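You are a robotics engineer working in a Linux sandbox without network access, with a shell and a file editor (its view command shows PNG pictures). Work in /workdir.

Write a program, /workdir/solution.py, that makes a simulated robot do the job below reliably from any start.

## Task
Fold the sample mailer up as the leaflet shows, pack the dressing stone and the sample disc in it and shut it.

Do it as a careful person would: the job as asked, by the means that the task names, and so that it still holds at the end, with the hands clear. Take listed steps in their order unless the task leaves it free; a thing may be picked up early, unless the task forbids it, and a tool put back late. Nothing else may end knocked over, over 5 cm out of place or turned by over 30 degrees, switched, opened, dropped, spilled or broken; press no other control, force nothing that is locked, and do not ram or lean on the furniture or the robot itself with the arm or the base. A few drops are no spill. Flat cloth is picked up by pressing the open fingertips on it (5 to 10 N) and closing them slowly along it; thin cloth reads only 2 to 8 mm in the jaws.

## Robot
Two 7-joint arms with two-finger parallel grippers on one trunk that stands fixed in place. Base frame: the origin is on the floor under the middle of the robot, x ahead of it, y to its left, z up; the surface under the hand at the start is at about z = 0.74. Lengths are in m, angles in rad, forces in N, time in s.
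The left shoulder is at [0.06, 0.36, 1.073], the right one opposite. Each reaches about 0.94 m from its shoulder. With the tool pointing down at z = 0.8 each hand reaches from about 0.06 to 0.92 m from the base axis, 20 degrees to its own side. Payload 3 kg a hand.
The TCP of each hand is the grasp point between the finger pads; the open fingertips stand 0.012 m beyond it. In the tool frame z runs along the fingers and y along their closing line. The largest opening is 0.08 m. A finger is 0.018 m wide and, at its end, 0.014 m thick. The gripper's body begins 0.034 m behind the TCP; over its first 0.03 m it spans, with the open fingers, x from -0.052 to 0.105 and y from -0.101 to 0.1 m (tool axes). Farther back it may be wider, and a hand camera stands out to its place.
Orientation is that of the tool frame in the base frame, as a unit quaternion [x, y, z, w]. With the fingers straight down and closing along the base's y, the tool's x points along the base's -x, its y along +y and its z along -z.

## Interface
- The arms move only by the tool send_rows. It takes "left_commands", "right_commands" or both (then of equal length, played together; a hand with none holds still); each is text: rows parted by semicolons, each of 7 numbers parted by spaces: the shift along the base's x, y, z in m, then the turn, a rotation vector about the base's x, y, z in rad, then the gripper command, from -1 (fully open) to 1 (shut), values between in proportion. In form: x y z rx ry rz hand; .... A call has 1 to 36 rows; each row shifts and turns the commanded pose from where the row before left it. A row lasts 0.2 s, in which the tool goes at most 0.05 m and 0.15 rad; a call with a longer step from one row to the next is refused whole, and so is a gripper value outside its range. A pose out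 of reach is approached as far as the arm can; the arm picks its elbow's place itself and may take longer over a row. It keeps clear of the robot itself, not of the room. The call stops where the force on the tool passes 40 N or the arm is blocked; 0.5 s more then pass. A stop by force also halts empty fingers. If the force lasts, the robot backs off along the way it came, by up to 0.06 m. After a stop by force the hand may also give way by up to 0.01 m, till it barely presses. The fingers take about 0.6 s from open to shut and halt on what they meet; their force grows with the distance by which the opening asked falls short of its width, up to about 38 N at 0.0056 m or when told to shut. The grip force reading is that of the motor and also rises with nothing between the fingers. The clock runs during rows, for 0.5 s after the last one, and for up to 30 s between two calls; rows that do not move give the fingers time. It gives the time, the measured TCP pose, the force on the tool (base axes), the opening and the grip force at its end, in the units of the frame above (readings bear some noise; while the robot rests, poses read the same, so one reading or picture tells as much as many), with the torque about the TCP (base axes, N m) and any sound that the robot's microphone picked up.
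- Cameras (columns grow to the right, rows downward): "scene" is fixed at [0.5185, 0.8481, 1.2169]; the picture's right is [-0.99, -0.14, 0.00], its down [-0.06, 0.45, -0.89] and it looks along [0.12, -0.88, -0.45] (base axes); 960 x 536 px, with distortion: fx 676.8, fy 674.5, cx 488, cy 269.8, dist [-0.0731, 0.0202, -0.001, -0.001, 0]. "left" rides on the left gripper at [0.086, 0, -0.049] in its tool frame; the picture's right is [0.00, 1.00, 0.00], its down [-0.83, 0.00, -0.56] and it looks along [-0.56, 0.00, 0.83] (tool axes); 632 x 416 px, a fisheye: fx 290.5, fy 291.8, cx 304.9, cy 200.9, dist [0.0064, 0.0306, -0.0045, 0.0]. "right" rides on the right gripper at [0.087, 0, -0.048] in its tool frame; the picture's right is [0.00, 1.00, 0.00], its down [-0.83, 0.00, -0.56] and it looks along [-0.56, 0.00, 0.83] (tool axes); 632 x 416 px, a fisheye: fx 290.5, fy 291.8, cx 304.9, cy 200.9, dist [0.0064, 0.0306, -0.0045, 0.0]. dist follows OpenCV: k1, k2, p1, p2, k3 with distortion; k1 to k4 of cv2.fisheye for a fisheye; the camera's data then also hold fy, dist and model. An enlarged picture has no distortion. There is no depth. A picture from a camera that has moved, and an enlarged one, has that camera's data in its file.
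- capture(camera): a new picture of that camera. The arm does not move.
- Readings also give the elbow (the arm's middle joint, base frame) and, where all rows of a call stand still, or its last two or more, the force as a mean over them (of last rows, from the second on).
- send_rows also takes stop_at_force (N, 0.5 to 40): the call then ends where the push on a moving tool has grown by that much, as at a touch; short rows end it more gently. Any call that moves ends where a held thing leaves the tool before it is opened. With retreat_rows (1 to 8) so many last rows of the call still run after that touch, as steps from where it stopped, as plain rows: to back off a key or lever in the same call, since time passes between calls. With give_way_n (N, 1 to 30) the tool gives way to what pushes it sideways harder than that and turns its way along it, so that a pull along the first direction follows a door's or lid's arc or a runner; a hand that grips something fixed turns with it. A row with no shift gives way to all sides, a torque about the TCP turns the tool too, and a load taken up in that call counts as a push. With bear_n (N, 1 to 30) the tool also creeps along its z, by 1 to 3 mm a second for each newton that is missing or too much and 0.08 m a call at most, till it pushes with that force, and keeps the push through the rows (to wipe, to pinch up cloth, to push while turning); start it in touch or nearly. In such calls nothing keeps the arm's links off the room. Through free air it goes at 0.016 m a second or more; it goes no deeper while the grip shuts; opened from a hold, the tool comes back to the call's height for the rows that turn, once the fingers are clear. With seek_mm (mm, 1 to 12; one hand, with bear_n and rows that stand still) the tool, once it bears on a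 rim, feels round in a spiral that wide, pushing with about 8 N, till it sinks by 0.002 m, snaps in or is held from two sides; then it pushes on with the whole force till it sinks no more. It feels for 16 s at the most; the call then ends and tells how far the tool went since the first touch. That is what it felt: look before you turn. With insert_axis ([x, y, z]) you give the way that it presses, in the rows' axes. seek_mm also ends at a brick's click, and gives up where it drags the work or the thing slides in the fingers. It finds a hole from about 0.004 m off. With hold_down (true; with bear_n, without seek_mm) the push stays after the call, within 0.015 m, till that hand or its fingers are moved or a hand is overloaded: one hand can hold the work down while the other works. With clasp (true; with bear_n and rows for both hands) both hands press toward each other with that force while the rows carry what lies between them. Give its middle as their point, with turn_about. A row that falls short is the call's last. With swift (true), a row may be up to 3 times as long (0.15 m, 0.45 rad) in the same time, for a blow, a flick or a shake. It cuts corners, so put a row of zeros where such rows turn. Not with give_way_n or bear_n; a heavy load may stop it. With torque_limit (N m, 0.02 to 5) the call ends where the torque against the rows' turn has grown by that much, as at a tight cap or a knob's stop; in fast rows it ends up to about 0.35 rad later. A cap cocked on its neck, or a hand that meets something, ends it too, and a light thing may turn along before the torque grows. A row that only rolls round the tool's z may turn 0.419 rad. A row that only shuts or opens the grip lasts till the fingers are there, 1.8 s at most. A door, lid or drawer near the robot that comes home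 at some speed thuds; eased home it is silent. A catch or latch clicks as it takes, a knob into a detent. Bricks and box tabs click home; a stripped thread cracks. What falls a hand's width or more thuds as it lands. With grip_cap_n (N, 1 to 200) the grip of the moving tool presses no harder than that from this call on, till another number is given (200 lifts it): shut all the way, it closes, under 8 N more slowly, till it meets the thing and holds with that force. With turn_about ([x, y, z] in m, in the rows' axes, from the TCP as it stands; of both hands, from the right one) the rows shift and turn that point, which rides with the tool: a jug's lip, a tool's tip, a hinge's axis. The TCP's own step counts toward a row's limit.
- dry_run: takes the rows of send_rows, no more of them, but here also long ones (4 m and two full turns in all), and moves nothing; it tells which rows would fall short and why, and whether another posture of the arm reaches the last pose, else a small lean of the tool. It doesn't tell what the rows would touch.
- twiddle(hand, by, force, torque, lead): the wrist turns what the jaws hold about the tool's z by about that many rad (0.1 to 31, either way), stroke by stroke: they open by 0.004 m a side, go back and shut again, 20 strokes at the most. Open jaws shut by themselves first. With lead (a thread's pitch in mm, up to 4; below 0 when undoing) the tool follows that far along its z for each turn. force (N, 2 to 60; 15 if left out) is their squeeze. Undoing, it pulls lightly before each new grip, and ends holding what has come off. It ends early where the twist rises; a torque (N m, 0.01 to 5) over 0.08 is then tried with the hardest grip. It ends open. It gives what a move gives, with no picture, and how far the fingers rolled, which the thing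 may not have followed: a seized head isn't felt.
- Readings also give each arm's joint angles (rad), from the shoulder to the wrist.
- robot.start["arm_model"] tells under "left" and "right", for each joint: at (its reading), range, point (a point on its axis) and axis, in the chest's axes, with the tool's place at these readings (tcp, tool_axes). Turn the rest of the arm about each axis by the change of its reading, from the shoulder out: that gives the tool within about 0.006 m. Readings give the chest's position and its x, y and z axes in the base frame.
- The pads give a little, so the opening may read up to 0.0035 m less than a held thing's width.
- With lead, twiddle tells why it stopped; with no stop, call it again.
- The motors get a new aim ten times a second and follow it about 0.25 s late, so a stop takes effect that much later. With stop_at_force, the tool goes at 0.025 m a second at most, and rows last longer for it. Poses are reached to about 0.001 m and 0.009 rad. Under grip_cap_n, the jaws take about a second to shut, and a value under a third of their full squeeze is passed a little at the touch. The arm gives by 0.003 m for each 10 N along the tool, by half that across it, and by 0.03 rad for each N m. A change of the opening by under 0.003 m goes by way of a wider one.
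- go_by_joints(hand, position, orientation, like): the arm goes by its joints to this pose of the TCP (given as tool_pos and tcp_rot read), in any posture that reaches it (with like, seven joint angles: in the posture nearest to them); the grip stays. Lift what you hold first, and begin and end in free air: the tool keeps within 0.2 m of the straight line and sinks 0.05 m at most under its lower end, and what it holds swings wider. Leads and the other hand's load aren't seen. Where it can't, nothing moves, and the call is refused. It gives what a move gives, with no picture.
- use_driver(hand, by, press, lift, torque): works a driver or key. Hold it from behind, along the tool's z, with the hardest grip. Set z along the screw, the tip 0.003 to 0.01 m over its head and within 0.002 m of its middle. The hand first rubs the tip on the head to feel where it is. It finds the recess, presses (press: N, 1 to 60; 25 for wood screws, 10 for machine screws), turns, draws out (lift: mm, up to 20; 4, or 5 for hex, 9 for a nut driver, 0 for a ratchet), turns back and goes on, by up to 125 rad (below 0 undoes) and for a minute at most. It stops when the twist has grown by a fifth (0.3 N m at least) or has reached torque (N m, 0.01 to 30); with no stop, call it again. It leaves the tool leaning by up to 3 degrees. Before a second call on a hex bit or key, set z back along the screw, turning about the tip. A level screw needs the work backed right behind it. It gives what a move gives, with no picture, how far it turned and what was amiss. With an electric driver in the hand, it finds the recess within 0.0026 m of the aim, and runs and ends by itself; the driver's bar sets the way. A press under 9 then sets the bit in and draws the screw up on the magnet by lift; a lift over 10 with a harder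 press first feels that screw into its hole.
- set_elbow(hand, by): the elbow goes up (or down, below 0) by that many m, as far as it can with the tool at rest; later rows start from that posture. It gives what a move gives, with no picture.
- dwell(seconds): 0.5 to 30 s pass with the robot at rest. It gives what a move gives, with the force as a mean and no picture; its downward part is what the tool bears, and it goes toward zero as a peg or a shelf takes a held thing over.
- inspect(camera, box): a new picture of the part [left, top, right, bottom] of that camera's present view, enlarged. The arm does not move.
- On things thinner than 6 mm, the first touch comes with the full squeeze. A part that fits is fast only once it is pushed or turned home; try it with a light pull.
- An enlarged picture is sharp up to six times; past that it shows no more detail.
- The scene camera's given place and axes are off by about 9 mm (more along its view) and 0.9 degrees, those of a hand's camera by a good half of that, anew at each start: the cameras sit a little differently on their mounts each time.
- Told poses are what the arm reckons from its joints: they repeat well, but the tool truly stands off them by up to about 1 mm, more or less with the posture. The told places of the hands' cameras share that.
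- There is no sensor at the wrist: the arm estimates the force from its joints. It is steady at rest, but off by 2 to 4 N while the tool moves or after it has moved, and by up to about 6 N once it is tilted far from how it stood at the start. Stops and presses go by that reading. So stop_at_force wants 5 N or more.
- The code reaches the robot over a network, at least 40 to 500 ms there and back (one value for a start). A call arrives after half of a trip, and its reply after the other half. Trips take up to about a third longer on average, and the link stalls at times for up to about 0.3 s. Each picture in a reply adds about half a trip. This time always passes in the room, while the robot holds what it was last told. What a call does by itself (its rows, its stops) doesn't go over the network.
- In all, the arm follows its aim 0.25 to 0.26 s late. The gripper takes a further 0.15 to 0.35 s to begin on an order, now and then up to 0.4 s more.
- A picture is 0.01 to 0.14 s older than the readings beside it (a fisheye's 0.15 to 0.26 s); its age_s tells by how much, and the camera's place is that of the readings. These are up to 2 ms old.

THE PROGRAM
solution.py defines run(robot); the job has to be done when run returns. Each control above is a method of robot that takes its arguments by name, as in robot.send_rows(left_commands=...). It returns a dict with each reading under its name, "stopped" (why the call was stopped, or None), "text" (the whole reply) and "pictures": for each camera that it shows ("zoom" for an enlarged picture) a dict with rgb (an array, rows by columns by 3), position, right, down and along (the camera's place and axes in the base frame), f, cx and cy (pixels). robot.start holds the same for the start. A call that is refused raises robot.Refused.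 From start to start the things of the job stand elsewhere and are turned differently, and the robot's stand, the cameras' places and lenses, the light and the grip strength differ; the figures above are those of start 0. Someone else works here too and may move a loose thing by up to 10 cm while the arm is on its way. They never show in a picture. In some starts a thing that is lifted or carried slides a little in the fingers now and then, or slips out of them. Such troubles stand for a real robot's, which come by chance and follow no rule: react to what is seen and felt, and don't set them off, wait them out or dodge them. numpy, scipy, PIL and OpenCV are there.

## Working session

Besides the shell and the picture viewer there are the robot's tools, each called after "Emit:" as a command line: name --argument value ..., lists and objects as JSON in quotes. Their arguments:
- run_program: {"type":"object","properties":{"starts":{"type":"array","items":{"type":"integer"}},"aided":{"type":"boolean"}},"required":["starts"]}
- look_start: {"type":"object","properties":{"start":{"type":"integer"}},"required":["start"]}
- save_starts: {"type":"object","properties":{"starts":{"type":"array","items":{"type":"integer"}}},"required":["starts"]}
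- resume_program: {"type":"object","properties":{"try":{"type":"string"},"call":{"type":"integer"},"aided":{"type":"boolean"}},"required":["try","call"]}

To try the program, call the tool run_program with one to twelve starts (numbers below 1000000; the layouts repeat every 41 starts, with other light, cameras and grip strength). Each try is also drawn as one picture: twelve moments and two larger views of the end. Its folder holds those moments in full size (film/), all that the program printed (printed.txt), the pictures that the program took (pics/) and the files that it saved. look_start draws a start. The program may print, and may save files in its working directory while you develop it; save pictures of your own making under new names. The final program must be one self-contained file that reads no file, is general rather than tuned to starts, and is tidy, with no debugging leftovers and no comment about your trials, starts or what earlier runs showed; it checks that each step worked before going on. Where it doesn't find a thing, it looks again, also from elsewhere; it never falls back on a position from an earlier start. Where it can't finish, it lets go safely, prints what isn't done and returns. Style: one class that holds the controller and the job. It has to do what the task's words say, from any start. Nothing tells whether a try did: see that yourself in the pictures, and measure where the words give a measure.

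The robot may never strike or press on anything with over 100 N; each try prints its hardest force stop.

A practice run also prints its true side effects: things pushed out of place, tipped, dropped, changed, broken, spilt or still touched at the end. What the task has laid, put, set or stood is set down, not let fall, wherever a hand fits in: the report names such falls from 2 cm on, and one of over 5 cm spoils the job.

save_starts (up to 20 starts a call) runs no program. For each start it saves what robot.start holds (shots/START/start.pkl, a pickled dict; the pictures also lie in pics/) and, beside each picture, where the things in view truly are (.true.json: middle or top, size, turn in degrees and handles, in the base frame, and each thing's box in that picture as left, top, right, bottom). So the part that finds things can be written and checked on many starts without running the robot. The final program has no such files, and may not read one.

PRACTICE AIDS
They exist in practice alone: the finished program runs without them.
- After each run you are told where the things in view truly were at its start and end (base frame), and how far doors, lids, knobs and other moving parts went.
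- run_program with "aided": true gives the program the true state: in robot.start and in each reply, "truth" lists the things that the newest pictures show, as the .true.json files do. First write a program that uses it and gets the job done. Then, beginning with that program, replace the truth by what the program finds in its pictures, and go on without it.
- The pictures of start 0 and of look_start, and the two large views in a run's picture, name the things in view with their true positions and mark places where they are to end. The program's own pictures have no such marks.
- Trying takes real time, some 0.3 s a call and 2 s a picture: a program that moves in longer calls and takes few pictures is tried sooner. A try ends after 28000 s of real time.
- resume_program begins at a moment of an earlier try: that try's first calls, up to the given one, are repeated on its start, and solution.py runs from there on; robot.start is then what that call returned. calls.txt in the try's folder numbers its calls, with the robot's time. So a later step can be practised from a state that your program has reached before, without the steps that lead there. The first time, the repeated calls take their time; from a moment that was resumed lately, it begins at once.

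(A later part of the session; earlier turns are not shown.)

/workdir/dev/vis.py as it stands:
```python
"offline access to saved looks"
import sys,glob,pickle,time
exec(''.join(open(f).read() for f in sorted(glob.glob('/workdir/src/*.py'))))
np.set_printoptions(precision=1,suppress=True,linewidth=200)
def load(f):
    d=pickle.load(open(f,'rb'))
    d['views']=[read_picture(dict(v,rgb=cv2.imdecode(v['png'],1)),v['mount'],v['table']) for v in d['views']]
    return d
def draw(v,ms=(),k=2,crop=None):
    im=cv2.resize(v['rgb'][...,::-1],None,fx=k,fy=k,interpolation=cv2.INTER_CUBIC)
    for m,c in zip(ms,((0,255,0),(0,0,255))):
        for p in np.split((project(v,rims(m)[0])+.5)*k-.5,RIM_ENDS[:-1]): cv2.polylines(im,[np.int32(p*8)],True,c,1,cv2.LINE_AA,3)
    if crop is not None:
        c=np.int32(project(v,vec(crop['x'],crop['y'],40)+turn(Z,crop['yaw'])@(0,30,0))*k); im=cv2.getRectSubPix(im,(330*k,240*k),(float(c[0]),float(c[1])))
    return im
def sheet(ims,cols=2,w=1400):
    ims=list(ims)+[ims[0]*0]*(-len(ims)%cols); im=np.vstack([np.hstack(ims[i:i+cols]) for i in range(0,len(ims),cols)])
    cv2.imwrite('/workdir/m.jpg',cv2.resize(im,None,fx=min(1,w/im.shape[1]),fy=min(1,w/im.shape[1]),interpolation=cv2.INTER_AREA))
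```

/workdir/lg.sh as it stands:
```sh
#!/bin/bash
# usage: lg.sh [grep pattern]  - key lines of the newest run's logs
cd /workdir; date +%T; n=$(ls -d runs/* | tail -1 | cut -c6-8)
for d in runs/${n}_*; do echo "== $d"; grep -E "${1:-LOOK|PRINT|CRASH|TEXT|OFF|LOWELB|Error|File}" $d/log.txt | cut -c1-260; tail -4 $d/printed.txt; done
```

Emit:
run_program --starts '[15,18,24,32]' --aided true

```text
start 15: the program ran to its end; ended at 858 s after 407 calls; force stops 0; side effects: none; picture: runs/056_start15/film.png
truly, at the start (base frame, m): sample mailer middle [0.471, 0.053, 0.741], turned -60.0 degrees; dressing stone middle [0.655, -0.211, 0.748], turned 15.0 degrees; sample mailer inside top [0.474, 0.055, 0.743], turned -60.0 degrees; sample disc middle [0.548, 0.359, 0.748], turned 87.0 degrees; sample mailer right inner wall middle [0.566, -0.113, 0.741], turned to 0.0 degrees (shut 90.0, open 0.0); sample mailer left lid wing middle [0.564, 0.227, 0.741], turned to 0.0 degrees (shut 90.0, open 0.0); sample mailer left back ear middle [0.486, 0.193, 0.741], turned to 0.0 degrees (shut 90.0, open 0.0); sample mailer right wall top middle [0.55, -0.084, 0.741], turned to 0.0 degrees (shut 90.0, open 0.0); sample mailer right outer wall middle [0.533, -0.054, 0.741], turned to -0.0 degrees (shut 90.0, open 0.0); sample mailer left inner wall middle [0.375, 0.219, 0.741], turned to 0.0 degrees (shut 90.0, open 0.0); sample mailer left wall top middle [0.392, 0.19, 0.741], turned to 0.0 degrees (shut 90.0, open 0.0); sample mailer right front ear middle [0.455, -0.087, 0.741], turned to -0.0 degrees (shut 90.0, open 0.0); sample mailer right back ear middle [0.599, -0.004, 0.741], turned to 0.0 degrees (shut 90.0, open 0.0); sample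 mailer left outer wall middle [0.409, 0.16, 0.741], turned to -0.0 degrees (shut 90.0, open 0.0); sample mailer lid middle [0.616, 0.137, 0.741], turned to -0.0 degrees (shut 90.0, open 0.0); sample mailer back wall middle [0.544, 0.095, 0.741], turned to -0.0 degrees (shut 90.0, open 0.0)
truly, at the end (base frame, m): sample mailer left wall top middle [0.516, 0.089, 0.803], turned to 85.0 degrees (shut 90.0, open 0.0); sample mailer right wall top middle [0.517, -0.091, 0.803], turned to 80.9 degrees (shut 90.0, open 0.0); sample mailer left lid wing middle [0.517, 0.079, 0.779], turned to 97.0 degrees (shut 90.0, open 0.0); sample mailer right lid wing middle [0.517, -0.08, 0.779], turned to 96.0 degrees (shut 90.0, open 0.0); sample mailer left outer wall middle [0.516, 0.093, 0.772], turned to 89.6 degrees (shut 90.0, open 0.0); sample mailer left inner wall middle [0.516, 0.086, 0.773], turned to 94.3 degrees (shut 90.0, open 0.0); sample mailer right inner wall middle [0.517, -0.087, 0.774], turned to 98.4 degrees (shut 90.0, open 0.0); sample mailer right outer wall middle [0.517, -0.094, 0.772], turned to 89.6 degrees (shut 90.0, open 0.0); sample mailer lid middle [0.517, -0.001, 0.801], turned to 90.3 degrees (shut 90.0, open 0.0); sample mailer tuck flap middle [0.465, -0.001, 0.773], turned to 89.3 degrees (shut 90.0, open 0.0); sample mailer front wall middle [0.462, -0.001, 0.772], turned to 89.1 degrees (shut 90.0, open 0.0); sample mailer back wall middle [0.57, -0.001, 0.772], turned to 91.2 degrees (shut 90.0, open 0.0)
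truly, parts that move: sample mailer right inner wall turns from 90 (shut) to 0 (open) degrees: 0 at the start, 0 to 103.4 on the way, 98.4 at the end; sample mailer left lid wing turns from 90 (shut) to 0 (open) degrees: 0 at the start, 0 to 165.9 on the way, 97 at the end; sample mailer left back ear turns from 90 (shut) to 0 (open) degrees: 0 at the start, -33.1 to 160.4 on the way, 90 at the end; sample mailer right wall top turns from 90 (shut) to 0 (open) degrees: 0 at the start, -0.1 to 98.1 on the way, 80.9 at the end; sample mailer right outer wall turns from 90 (shut) to 0 (open) degrees: -0 at the start, -0 to 90.5 on the way, 89.6 at the end; sample mailer left inner wall turns from 90 (shut) to 0 (open) degrees: 0 at the start, 0 to 111.2 on the way, 94.3 at the end; sample mailer left wall top turns from 90 (shut) to 0 (open) degrees: 0 at the start, -0.4 to 98.3 on the way, 85 at the end; sample mailer right front ear turns from 90 (shut) to 0 (open) degrees: -0 at the start, -26.7 to 159.9 on the way, 89.5 at the end

start 18: the program ran to its end; ended at 863 s after 412 calls; force stops 0; side effects: none; picture: runs/056_start18/film.png
truly, at the start (base frame, m): sample mailer middle [0.575, -0.063, 0.741], turned -113.0 degrees; dressing stone middle [0.699, -0.306, 0.748], turned -46.0 degrees; sample mailer inside top [0.579, -0.064, 0.743], turned -113.0 degrees; sample disc middle [0.714, 0.152, 0.748], turned 100.0 degrees; sample mailer left inner wall middle [0.649, 0.114, 0.741], turned to 0.0 degrees (shut 90.0, open 0.0); sample mailer left wall top middle [0.636, 0.083, 0.741], turned to 0.0 degrees (shut 90.0, open 0.0); sample mailer left front ear middle [0.542, 0.074, 0.741], turned to -0.0 degrees (shut 90.0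, open 0.0); sample mailer left outer wall middle [0.623, 0.052, 0.741], turned to -0.0 degrees (shut 90.0, open 0.0); sample mailer left back ear middle [0.696, 0.01, 0.741], turned to 0.0 degrees (shut 90.0, open 0.0); sample mailer front wall middle [0.498, -0.03, 0.741], turned to 0.0 degrees (shut 90.0, open 0.0); sample mailer right back ear middle [0.608, -0.2, 0.741], turned to 0.0 degrees (shut 90.0, open 0.0); sample mailer right inner wall middle [0.501, -0.239, 0.741], turned to 0.0 degrees (shut 90.0, open 0.0); sample mailer right lid wing middle [0.69, -0.224, 0.741], turned to 0.0 degrees (shut 90.0, open 0.0); sample mailer right wall top middle [0.514, -0.208, 0.741], turned to 0.0 degrees (shut 90.0, open 0.0); sample mailer left lid wing middle [0.77, -0.031, 0.741], turned to 0.0 degrees (shut 90.0, open 0.0); sample mailer right outer wall middle [0.527, -0.177, 0.741], turned to -0.0 degrees (shut 90.0, open 0.0)
truly, at the end (base frame, m): sample mailer right wall top middle [0.556, -0.093, 0.803], turned to 80.9 degrees (shut 90.0, open 0.0); sample mailer left wall top middle [0.563, 0.087, 0.803], turned to 83.5 degrees (shut 90.0, open 0.0); sample mailer right lid wing middle [0.557, -0.083, 0.778], turned to 95.1 degrees (shut 90.0, open 0.0); sample mailer left lid wing middle [0.564, 0.077, 0.778], turned to 93.9 degrees (shut 90.0, open 0.0); sample mailer right inner wall middle [0.556, -0.089, 0.774], turned to 98.3 degrees (shut 90.0, open 0.0); sample mailer right outer wall middle [0.556, -0.096, 0.772], turned to 89.6 degrees (shut 90.0, open 0.0); sample mailer left outer wall middle [0.564, 0.091, 0.772], turned to 89.6 degrees (shut 90.0, open 0.0); sample mailer left inner wall middle [0.563, 0.083, 0.773], turned to 95.7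 degrees (shut 90.0, open 0.0); sample mailer lid middle [0.56, -0.003, 0.801], turned to 90.9 degrees (shut 90.0, open 0.0); sample mailer front wall middle [0.505, -0.001, 0.772], turned to 89.2 degrees (shut 90.0, open 0.0); sample mailer tuck flap middle [0.508, -0.001, 0.772], turned to 88.7 degrees (shut 90.0, open 0.0); sample mailer back wall middle [0.613, -0.005, 0.772], turned to 91.1 degrees (shut 90.0, open 0.0)
truly, parts that move: sample mailer left inner wall turns from 90 (shut) to 0 (open) degrees: 0 at the start, 0 to 109.9 on the way, 95.7 at the end; sample mailer left wall top turns from 90 (shut) to 0 (open) degrees: 0 at the start, 0 to 98.3 on the way, 83.5 at the end; sample mailer left front ear turns from 90 (shut) to 0 (open) degrees: -0 at the start, -23 to 156.7 on the way, 89.5 at the end; sample mailer left outer wall turns from 90 (shut) to 0 (open) degrees: -0 at the start, -0 to 90.5 on the way, 89.6 at the end; sample mailer left back ear turns from 90 (shut) to 0 (open) degrees: 0 at the start, -32.4 to 159 on the way, 89.5 at the end; sample mailer front wall turns from 90 (shut) to 0 (open) degrees: 0 at the start, -3 to 146.4 on the way, 89.2 at the end; sample mailer right back ear turns from 90 (shut) to 0 (open) degrees: 0 at the start, -32.4 to 158.7 on the way, 89.5 at the end; sample mailer right inner wall turns from 90 (shut) to 0 (open) degrees: 0 at the start, 0 to 109.8 on the way, 98.3 at the end

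start 24: the program ran to its end; ended at 965 s after 417 calls; force stops 0; side effects: none; picture: runs/056_start24/film.png
truly, at the start (base frame, m): sample mailer middle [0.516, -0.016, 0.741], turned -95.0 degrees; dressing stone middle [0.44, -0.402, 0.748], turned -46.0 degrees; sample mailer inside top [0.52, -0.016, 0.743], turned -95.0 degrees; sample disc middle [0.586, 0.316, 0.748], turned -138.0 degrees; sample mailer right inner wall middle [0.498, -0.206, 0.741], turned to 0.0 degrees (shut 90.0, open 0.0); sample mailer right wall top middle [0.501, -0.173, 0.741], turned to 0.0 degrees (shut 90.0, open 0.0); sample mailer right outer wall middle [0.504, -0.14, 0.741], turned to -0.0 degrees (shut 90.0, open 0.0); sample mailer right back ear middle [0.588, -0.137, 0.741], turned to 0.0 degrees (shut 90.0, open 0.0); sample mailer right front ear middle [0.422, -0.122, 0.741], turned to -0.0 degrees (shut 90.0, open 0.0); sample mailer left inner wall middle [0.533, 0.174, 0.741], turned to 0.0 degrees (shut 90.0, open 0.0); sample mailer right lid wing middle [0.673, -0.135, 0.741], turned to 0.0 degrees (shut 90.0, open 0.0); sample mailer left wall top middle [0.53, 0.141, 0.741], turned to 0.0 degrees (shut 90.0, open 0.0); sample mailer left outer wall middle [0.527, 0.107, 0.741], turned to -0.0 degrees (shut 90.0, open 0.0); sample mailer back wall middle [0.6, -0.024, 0.741], turned to -0.0 degrees (shut 90.0, open 0.0); sample mailer left back ear middle [0.609, 0.089, 0.741], turned to 0.0 degrees (shut 90.0, open 0.0); sample mailer front wall middle [0.432, -0.008, 0.741], turned to 0.0 degrees (shut 90.0, open 0.0)
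truly, at the end (base frame, m): sample mailer right wall top middle [0.5, -0.091, 0.803], turned to 87.8 degrees (shut 90.0, open 0.0); sample mailer left wall top middle [0.505, 0.089, 0.803], turned to 86.6 degrees (shut 90.0, open 0.0); sample mailer right lid wing middle [0.501, -0.081, 0.779], turned to 95.3 degrees (shut 90.0, open 0.0); sample mailer left lid wing middle [0.506, 0.079, 0.779], turned to 93.6 degrees (shut 90.0, open 0.0); sample mailer right outer wall middle [0.5, -0.095, 0.772], turned to 89.5 degrees (shut 90.0, open 0.0); sample mailer right inner wall middle [0.5, -0.087, 0.773], turned to 91.5 degrees (shut 90.0, open 0.0); sample mailer left outer wall middle [0.505, 0.092, 0.772], turned to 89.6 degrees (shut 90.0, open 0.0); sample mailer left inner wall middle [0.505, 0.085, 0.773], turned to 92.7 degrees (shut 90.0, open 0.0); sample mailer lid middle [0.503, -0.001, 0.801], turned to 90.3 degrees (shut 90.0, open 0.0); sample mailer tuck flap middle [0.451, 0.0, 0.773], turned to 89.3 degrees (shut 90.0, open 0.0); sample mailer front wall middle [0.448, 0.0, 0.772], turned to 89.1 degrees (shut 90.0, open 0.0); sample mailer back wall middle [0.556, -0.003, 0.772], turned to 91.2 degrees (shut 90.0, open 0.0)
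truly, parts that move: sample mailer right inner wall turns from 90 (shut) to 0 (open) degrees: 0 at the start, 0 to 111.6 on the way, 91.5 at the end; sample mailer right wall top turns from 90 (shut) to 0 (open) degrees: 0 at the start, -0.5 to 97.6 on the way, 87.8 at the end; sample mailer right outer wall turns from 90 (shut) to 0 (open) degrees: -0 at the start, -0.6 to 90.5 on the way, 89.5 at the end; sample mailer right back ear turns from 90 (shut) to 0 (open) degrees: 0 at the start, -31.9 to 159.7 on the way, 89.5 at the end; sample mailer right front ear turns from 90 (shut) to 0 (open) degrees: -0 at the start, -25.4 to 159.6 on the way, 89.5 at the end; sample mailer left inner wall turns from 90 (shut) to 0 (open) degrees: 0 at the start, 0 to 110.9 on the way, 92.7 at the end; sample mailer right lid wing turns from 90 (shut) to 0 (open) degrees: 0 at the start, 0 to 162.2 on the way, 95.3 at the end; sample mailer left wall top turns from 90 (shut) to 0 (open) degrees: 0 at the start, 0 to 98 on the way, 86.6 at the end

start 32: the program ran to its end; ended at 929 s after 463 calls; force stops 1, the hardest at 40 N; side effects: none; picture: runs/056_start32/film.png
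truly, at the start (base frame, m): sample mailer middle [0.561, -0.122, 0.741], turned -99.0 degrees; dressing stone middle [0.77, -0.335, 0.748], turned 152.0 degrees; sample mailer inside top [0.565, -0.123, 0.743], turned -99.0 degrees; sample disc middle [0.684, 0.195, 0.748], turned 62.0 degrees; sample mailer left inner wall middle [0.59, 0.067, 0.741], turned to 0.0 degrees (shut 90.0, open 0.0); sample mailer left wall top middle [0.585, 0.034, 0.741], turned to 0.0 degrees (shut 90.0, open 0.0); sample mailer left back ear middle [0.66, -0.022, 0.741], turned to 0.0 degrees (shut 90.0, open 0.0); sample mailer left outer wall middle [0.58, 0.001, 0.741], turned to -0.0 degrees (shut 90.0, open 0.0); sample mailer left lid wing middle [0.743, -0.044, 0.741], turned to 0.0 degrees (shut 90.0, open 0.0); sample mailer left front ear middle [0.496, 0.003, 0.741], turned to -0.0 degrees (shut 90.0, open 0.0); sample mailer back wall middle [0.645, -0.135, 0.741], turned to -0.0 degrees (shut 90.0, open 0.0); sample mailer lid middle [0.727, -0.147, 0.741], turned to -0.0 degrees (shut 90.0, open 0.0)
truly, at the end (base frame, m): sample mailer middle [0.563, -0.003, 0.741], turned -90.0 degrees; sample mailer right wall top middle [0.563, -0.093, 0.803], turned to 84.3 degrees (shut 90.0, open 0.0); sample mailer left wall top middle [0.563, 0.087, 0.803], turned to 83.3 degrees (shut 90.0, open 0.0); sample mailer right lid wing middle [0.564, -0.083, 0.779], turned to 94.5 degrees (shut 90.0, open 0.0); sample mailer left lid wing middle [0.564, 0.077, 0.779], turned to 95.1 degrees (shut 90.0, open 0.0); sample mailer right outer wall middle [0.563, -0.096, 0.772], turned to 89.6 degrees (shut 90.0, open 0.0); sample mailer right inner wall middle [0.563, -0.089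, 0.773], turned to 95.0 degrees (shut 90.0, open 0.0); sample mailer left outer wall middle [0.563, 0.091, 0.772], turned to 89.6 degrees (shut 90.0, open 0.0); sample mailer left inner wall middle [0.563, 0.083, 0.773], turned to 95.9 degrees (shut 90.0, open 0.0); sample mailer lid middle [0.564, -0.003, 0.801], turned to 90.8 degrees (shut 90.0, open 0.0); sample mailer tuck flap middle [0.512, -0.003, 0.772], turned to 88.8 degrees (shut 90.0, open 0.0); sample mailer front wall middle [0.509, -0.003, 0.772], turned to 89.4 degrees (shut 90.0, open 0.0); sample mailer back wall middle [0.616, -0.003, 0.772], turned to 90.9 degrees (shut 90.0, open 0.0)
truly, parts that move: sample mailer left inner wall turns from 90 (shut) to 0 (open) degrees: 0 at the start, 0 to 111.1 on the way, 95.9 at the end; sample mailer left wall top turns from 90 (shut) to 0 (open) degrees: 0 at the start, 0 to 98.5 on the way, 83.3 at the end; sample mailer left back ear turns from 90 (shut) to 0 (open) degrees: 0 at the start, -33.7 to 159.5 on the way, 89.5 at the end; sample mailer left outer wall turns from 90 (shut) to 0 (open) degrees: -0 at the start, -0 to 90.5 on the way, 89.6 at the end; sample mailer left lid wing turns from 90 (shut) to 0 (open) degrees: 0 at the start, 0 to 162.6 on the way, 95.1 at the end; sample mailer left front ear turns from 90 (shut) to 0 (open) degrees: -0 at the start, -24.9 to 157 on the way, 89.5 at the end; sample mailer back wall turns from 90 (shut) to 0 (open) degrees: -0 at the start, -0 to 149.5 on the way, 90.9 at the end; sample mailer lid turns from 90 (shut) to 0 (open) degrees: -0 at the start, -108.5 to 90.8 on the way, 90.8 at the end
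```

```bash
cd /workdir && ./lg.sh 'PRINT|TEXT|OFF|LOWELB|Error:'
```

```text
20:56:39
== runs/056_start15
#210 act.roll_side.grip t=454 Li=95 Lt=84 d=[ 0.1 -0.8] -0.1 |l e=[0.1 0.6 3.2] F=[-3  0  7] |r e=[1.6 1.  3.2] F=[2 1 8] rw=2.9 TEXT ['heard: click, click']
#243 act.roll_side t=514 Ri=99 Rt=80 d=[-1.2  1.3] 0.1 lw=2.9 |r e=[-0.9  0.4  3.7] F=[-1 -3  9] TEXT ['heard: click, click']
SystemError: dev limit
== runs/056_start18
#212 act.roll_side.grip t=458 Lt=70 d=[1.2 1.1] -0.2 rw=2.9 OFF left [532.1  88.9  27.  179.1   0.    0.   12.6] [ 0.9  0.8  4.5 -0.3 -0.2 -0.1] [0.651, 0.545, -0.115, 2.208, 0.148, 0.394, 0.396]
#215 act.roll_side.grip t=462 Li=101 Lt=78 d=[0.8 1. ] 0.1 |r e=[0.5 0.3 3.2] F=[0 2 8] rw=2.9 OFF left [532.1  88.9  25.  179.1   0.    0.   12.6] [ 1.1  0.7  6.1 -0.3 -0.5  0.5] [0.642, 0.545, -0.108, 2.211, 0.154, 0.382, 0.389]
#216 act.roll_side t=463 Li=96 Lt=84 d=[0.9 1.1] -0.1 |l e=[0.5 1.1 5.7] F=[-1 -3 12] |r e=[0.5 0.3 3.2] F=[1 1 8] rw=2.9 TEXT ['heard: click, click']
#248 act.roll_side t=522 Ri=99 Rt=81 d=[0.6 2. ] -0.0 |l e=[0.3 1.5 3.6] F=[0 3 8] lw=2.9 |r e=[0.6 0.5 4. ] F=[ 5  0 11] TEXT ['heard: click, click']
SystemError: dev limit
== runs/056_start24
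#210 act.roll_side.grip t=501 Lt=70 d=[-0.1 -1.5] -0.1 |r e=[0.2 0.8 3.1] F=[-3  2  9] rw=2.7 OFF left [472.8  85.6  27.  179.6   0.    0.   12.6] [ 0.8  1.6  5.4 -0.4 -0.2  0. ] [0.569, 0.456, 0.01, 2.382, -0.024, 0.302, 0.588]
#213 act.roll_side.grip t=506 Li=104 Lt=76 d=[-0.1 -1.3] -0.1 |r e=[0.3 0.8 3. ] F=[-1  2 10] rw=2.7 OFF left [472.8  85.6  25.  179.6   0.    0.   12.6] [ 1.3  1.7  7.  -0.1 -0.2 -0.1] [0.571, 0.456, 0.009, 2.381, -0.024, 0.302, 0.592]
#214 act.roll_side t=507 Li=93 Lt=88 d=[-0.  -1.3] -0.1 |l e=[0.4 1.4 6.2] F=[ 1 -1 11] |r e=[0.3 0.7 3. ] F=[0 2 8] rw=2.7 TEXT ['heard: click, click']
#249 act.roll_side.grip t=578 Rt=70 d=[-0.5  0.9] -0.2 |l e=[0.2 0.7 3.5] F=[ 2 -2  7] lw=2.7 OFF right [ 472.3  -90.5   27.  -179.5    0.     0.    12.6] [ 0.3 -1.6  5.4 -0.1 -0.5  0.1] [-1.676, -0.665, 2.372, 2.314, 0.991, 0.531, -0.11]
#252 act.roll_side.grip t=584 Ri=102 Rt=77 d=[-0.5  1.1] -0.1 |l e=[0.2 0.8 3.4] F=[ 3 -3  7] lw=2.7 OFF right [ 472.3  -90.5   25.  -179.5    0.     0.    12.6] [ 0.4 -1.5  6.4 -0.2 -0.5 -0. ] [-1.676, -0.667, 2.374, 2.314, 1.0, 0.529, -0.117]
#253 act.roll_side t=585 Ri=91 Rt=89 d=[-0.5  1.1] -0.1 |l e=[0.2 0.8 3.4] F=[2 0 6] lw=2.7 |r e=[0.  0.3 5.5] F=[ 1 -4 16] TEXT ['heard: click, click']
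SystemError: dev limit
== runs/056_start32
#48 act.lay_across.land t=72 d=[ 0.5 -0.9] -0.2 TEXT ['stopped in row 12 (left hand): the force on the tool passed its limit at 40 N (the readings are from after the stop); the commanded pose is now the measured one']
PRINT Setback: stopped in row 12 (left hand): the force on the tool passed its limit at 40 N (the readings are from after the stop); the commanded pose is now the measured one
#65 act.lay_across t=103 d=[-135.6   76.9] -80.4 TEXT ['left hand out of reach, approached as far as the arm can: row 23 (row 23: the arm is stretched; short by 0.004 m and 0.0 rad)']
#66 act.lay_across t=104 d=[-134.5   76.1] -80.3 TEXT ['left hand out of reach, approached as far as the arm can: row 1 (row 1: the arm is stretched; short by 0.007 m and 0.0 rad)']
PRINT Setback: a pose was out of reach
#228 act.roll_side.grip t=481 Li=109 d=[-0.1 -1.7] -0.2 |r e=[0.3 1.  3.2] F=[ 0 -1 10] rw=2.9 OFF left [526.6  85.8  27.  180.4   0.    0.   12.6] [-0.4  2.2  5.2 -0.3 -0.3 -0.5] [0.681, 0.536, -0.133, 2.224, 0.152, 0.389, 0.429]
#231 act.roll_side.grip t=485 d=[-0.1 -1.3] -0.4 |r e=[0.5 1.3 3.2] F=[ 0 -1 10] rw=2.9 OFF left [526.6  85.8  25.  180.4   0.    0.   12.6] [ 1.4  1.4  6.2 -0.1 -0.5 -0.3] [0.677, 0.541, -0.129, 2.218, 0.155, 0.386, 0.428]
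#232 act.roll_side t=486 Li=97 Lt=83 d=[-0.  -1.3] -0.4 |l e=[-0.2  1.3  6.4] F=[-4 -3 13] |r e=[0.5 1.2 3.1] F=[ 1 -1  9] rw=2.9 TEXT ['heard: click, click']
#266 act.roll_side.grip t=547 Ri=102 d=[-0.3  2.4] 0.0 |l e=[0.  1.2 3.4] F=[ 2  1 11] lw=2.9 OFF right [ 527.2  -89.8   27.  -179.4    0.     0.    12.6] [ 0.9 -1.4  5.2  0.  -0.6  0.2] [0.098, 0.576, 0.372, 2.206, -0.513, 0.433, 0.876]
#267 act.roll_side t=548 Rt=84 Ri=96 d=[-0.3  2.5] 0.0 |l e=[0.  1.2 3.4] F=[ 2  1 12] lw=2.9 |r e=[-0.2  1.   5.8] F=[ 2 -3 13] TEXT ['heard: click, click']
#333 act.pack t=659 d=[ 0.4 -1.4] -0.0 TEXT ['stopped in row 3 (left hand): the held thing left the tool; the commanded pose is now the measured one']
PRINT Setback: stopped in row 3 (left hand): the held thing left the tool; the commanded pose is now the measured one
SystemError: dev limit
```

```bash
cd /workdir; cp -r src dev/src_v2; for s in 15 18 24 32; do echo == $s; grep LOOK runs/056_start$s/log.txt | tail -n +9 | sed -E 's/#[0-9]+ \[[^]]*\]//; s/ +/ /g' | cut -c5-140; done; python3 - <<'E'
exec(open('/workdir/dev/vis.py').read())
ims=[]
for s in(15,24):
    d=load(sorted(glob.glob(f'runs/056_start{s}/L*_18*'))[0]); ims+=[draw(v,[d['after']],crop=d['after']) for v in d['views']]
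sheet(ims)
E
```

```text
== 15
12 07foldrightearsi 0.005 d=[-1.1 -1. ] 0.2 back=71/70 tuck=-1/1
13 08foldleftearsin 0.005 d=[-0.6 -0.5] -0.0
14 09standbackwallu 0.008 d=[-1.4 -0.6] -0.1 back=88/89 lid=4/1
15 10rollleftsideov 0.009 d=[-0.7 -0.7] -0.5 Lt=81/85 Li=98/95
16 11rollrightsideo 0.012 d=[-0.4 -0.2] 0.2 lid=6/1 Lt=81/85 Li=98/95
17 12laylidback 0.006 d=[ 1.2 -0.3] 0.5 Lt=81/85 Li=98/95
19 13packstone 0.009 d=[ 1.2 -0.3] 0.6 Lt=81/85 Li=98/95
21 14packdisc 0.007 d=[-0.5 -0.2] 0.2 Lt=81/85 Li=98/95
23 14packdisc 0.008 d=[-0.5 -0.2] 0.2 Lt=81/85 Li=98/95
25 15foldleftwingin 0.008 d=[-0.4 -0.3] 0.2 Lt=81/85 Li=98/95 Lw=94/97
26 16foldrightwingi 0.018 d=[-0.9 -0.3] 0.3 Rw=94/96 Lt=81/85 Li=98/95 Lw=94/97
27 17raiselid 0.009 d=[-0.7 -0.3] 0.2 Lt=81/85 Li=98/95 Lw=94/97
28 17raiselid 0.011 d=[ 1.6 -0.3] -0.0 Lt=81/85 Li=98/94 Lw=94/97
29 18shutlid 0.010 d=[-0.9 0.1] 0.3 lid=82/90 Lt=81/85 Li=98/94
30 18shutlid 0.010 d=[-0.8 -0. ] 0.3 lid=82/90 Lt=81/85 Li=98/94
== 18
12 07foldrightearsi 0.004 d=[0.3 1.2] 0.4 back=71/70 lid=0/1 tuck=-1/1
13 08foldleftearsin 0.004 d=[0.9 1.4] -0.0
14 09standbackwallu 0.007 d=[0.5 1.2] -0.0 back=89/89
15 10rollleftsideov 0.010 d=[0.6 0.9] -0.6 back=82/86 lid=7/1
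16 11rollrightsideo 0.015 d=[2.7 1.8] 0.3 lid=4/1
17 12laylidback 0.007 d=[2.8 1.9] 0.6
19 13packstone 0.008 d=[3.2 1.9] 0.6
21 14packdisc 0.005 d=[1. 1.4] 0.3
23 14packdisc 0.005 d=[1.5 1.3] 0.3
25 15foldleftwingin 0.006 d=[0.5 1.3] 0.2 Lw=91/94
26 16foldrightwingi 0.014 d=[2.1 1.5] 0.4 Rw=94/95
27 17raiselid 0.007 d=[1.2 1. ] 0.3 tuck=61/64
28 17raiselid 0.009 d=[2.1 1.4] 0.2
29 18shutlid 0.008 d=[0.9 1.4] 0.2 lid=81/91
30 18shutlid 0.008 d=[1.1 1.4] 0.2 lid=81/91
== 24
12 07foldrightearsi 0.005 d=[ 0.1 -1.2] 0.4 back=71/70 lid=-0/1 tuck=-0/1
13 08foldleftearsin 0.005 d=[ 0.3 -0.7] -0.1
14 09standbackwallu 0.009 d=[-0. -1.4] 0.0 back=88/89 lid=3/1
15 10rollleftsideov 0.012 d=[ 0.1 -2. ] -0.9 back=83/86 lid=5/1 Lt=81/87 Li=98/92
16 11rollrightsideo 0.013 d=[ 1.4 -0.9] -0.1 back=81/86 lid=9/1 tuck=-4/0 Rt=81/88 Ri=98/91 Lt=81/87 Li=98/93
17 12laylidback 0.006 d=[ 2.4 -1.1] 0.5 Rt=81/88 Ri=98/91 Lt=81/87 Li=98/93
19 13packstone 0.007 d=[ 2. -1.] 0.7 Rt=81/88 Ri=98/91 Lt=81/87 Li=98/93
21 14packdisc 0.007 d=[ 0.5 -1.2] 0.3 tuck=61/64 Rt=81/88 Ri=98/91 Lt=81/87 Li=98/93
23 14packdisc 0.008 d=[ 0.3 -1.2] 0.3 tuck=61/64 Rt=81/88 Ri=98/91 Lt=81/87 Li=98/93
25 15foldleftwingin 0.008 d=[ 0.3 -1.4] 0.0 lid=-69/-68 tuck=64/64 Rt=81/88 Ri=98/91 Lt=81/87 Li=98/93 Lw=91/94
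26 16foldrightwingi 0.021 d=[-0.5 -1. ] 0.3 Rt=81/88 Ri=98/91 Rw=97/96 Lt=81/87 Li=98/93
27 17raiselid 0.009 d=[ 0.3 -1.4] 0.4 Rt=81/88 Ri=98/91 Lt=81/87 Li=98/93
28 17raiselid 0.010 d=[ 2.8 -0.8] 0.4 Rt=81/88 Ri=98/91 Lt=81/87 Li=98/93
29 18shutlid 0.012 d=[-0. -1.] 0.3 lid=81/90 Rt=81/88 Ri=98/92 Lt=81/87 Li=98/93
30 18shutlid 0.012 d=[-0.1 -1.3] 0.2 lid=81/90 Rt=81/88 Ri=98/92 Lt=81/87 Li=98/93
== 32
13 06turnmailertofa 0.006 d=[ 0.2 -1.5] -0.1 front=86/85 back=85/85 tuck=-5/1
14 07foldrightearsi 0.006 d=[ 1.1 -1.9] 0.1 back=71/71 tuck=-2/0
15 08foldleftearsin 0.013 d=[ 0.1 -0.8] -0.2
16 09standbackwallu 0.014 d=[-1.1 -1.3] -0.4 back=87/89 lid=5/0 tuck=-4/0
17 10rollleftsideov 0.022 d=[ 0.1 -1.4] -0.3 lid=1/0 tuck=-1/0
18 11rollrightsideo 0.020 d=[-0.9 -0.9] -0.2 lid=5/0 tuck=-4/0 Rt=81/84 Ri=98/95
19 12laylidback 0.009 d=[ 2. -1.1] 0.3 Rt=81/84 Ri=98/95
23 13packstone 0.009 d=[ 3.3 -1.1] 0.5 Rt=81/84
25 14packdisc 0.012 d=[ 0.4 -1.4] -0.0 Rt=81/84
27 14packdisc 0.012 d=[ 0.3 -1.2] -0.0 Rt=81/84
30 14packdisc 0.013 d=[ 0.6 -1.2] -0.0 Rt=81/84
32 14packdisc 0.013 d=[ 0.2 -1.3] -0.0 Rt=81/84
34 15foldleftwingin 0.017 d=[-0.1 -1.2] -0.1 lid=-69/-68 Rt=81/84 Lw=94/95
35 16foldrightwingi 0.017 d=[ 1.1 -1.3] 0.5 Rt=81/84 Rw=94/95
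36 17raiselid 0.014 d=[ 0.3 -1.2] -0.0 Rt=81/84
37 17raiselid 0.011 d=[ 1.9 -1. ] -0.2 Rt=81/84
38 18shutlid 0.010 d=[ 0.5 -1.3] 0.1 lid=81/90 Rt=81/84
39 18shutlid 0.010 d=[ 0.3 -1.1] -0.1 lid=81/91 Rt=81/84
```

View /workdir/m.jpg

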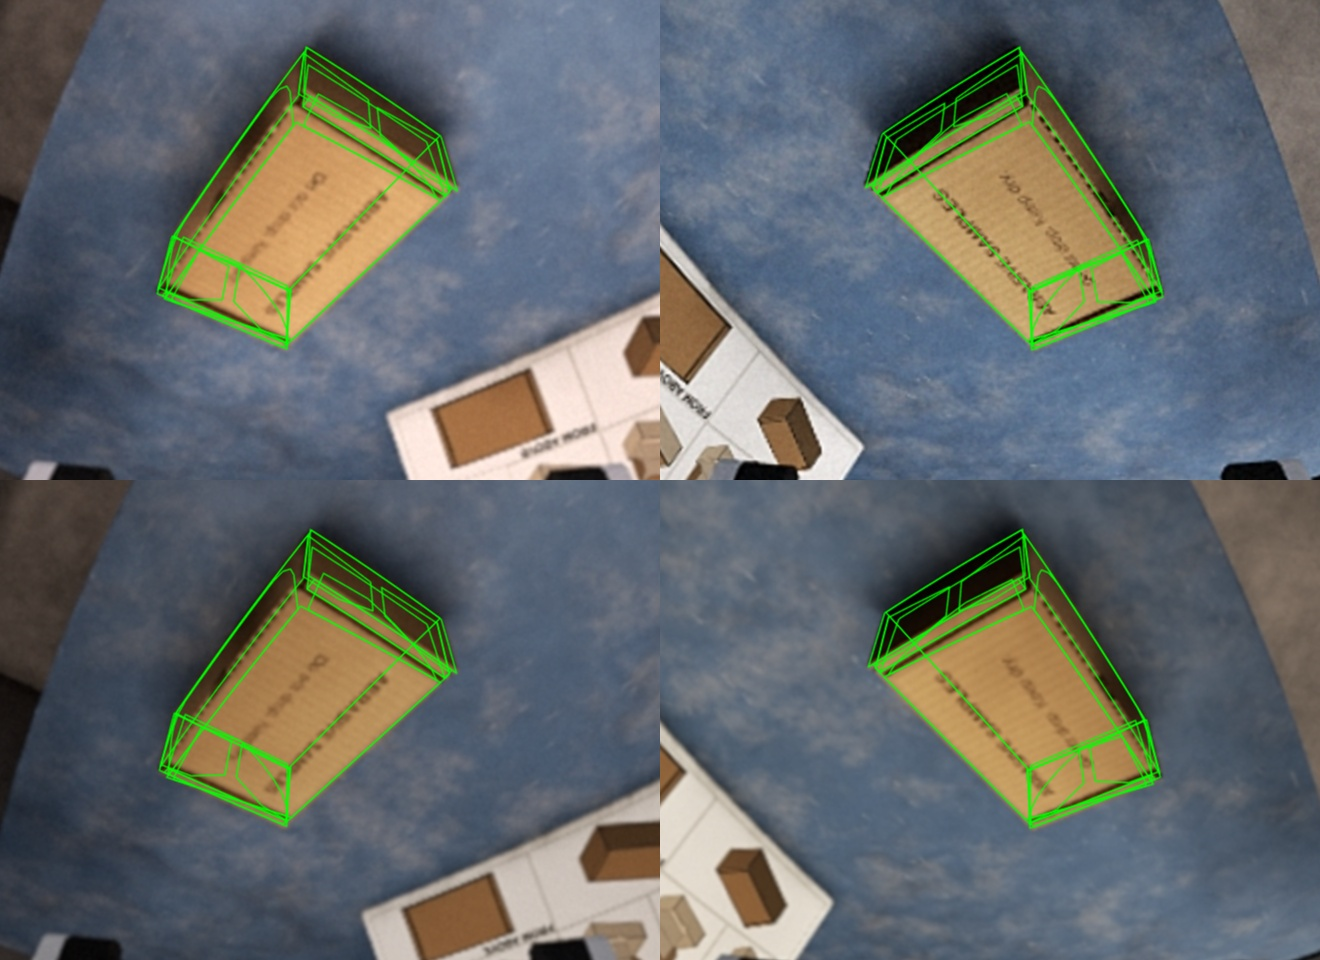

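```bash
cd /workdir && ls && wc -l src/*
```

```text
__pycache__
dev
dump.py
final.sh
geo.py
last.sh
lg.sh
m.jpg
m2.jpg
mk.sh
mont.py
pics
runs
seg.sh
shots
solution.py
src
start0
  157 src/a_head.py
  205 src/a_sight.py
  198 src/b_motion.py
   84 src/c_look.py
  313 src/d_fold.py
   99 src/e_items.py
  101 src/f_shut.py
   67 src/g_run.py
 1224 total
```

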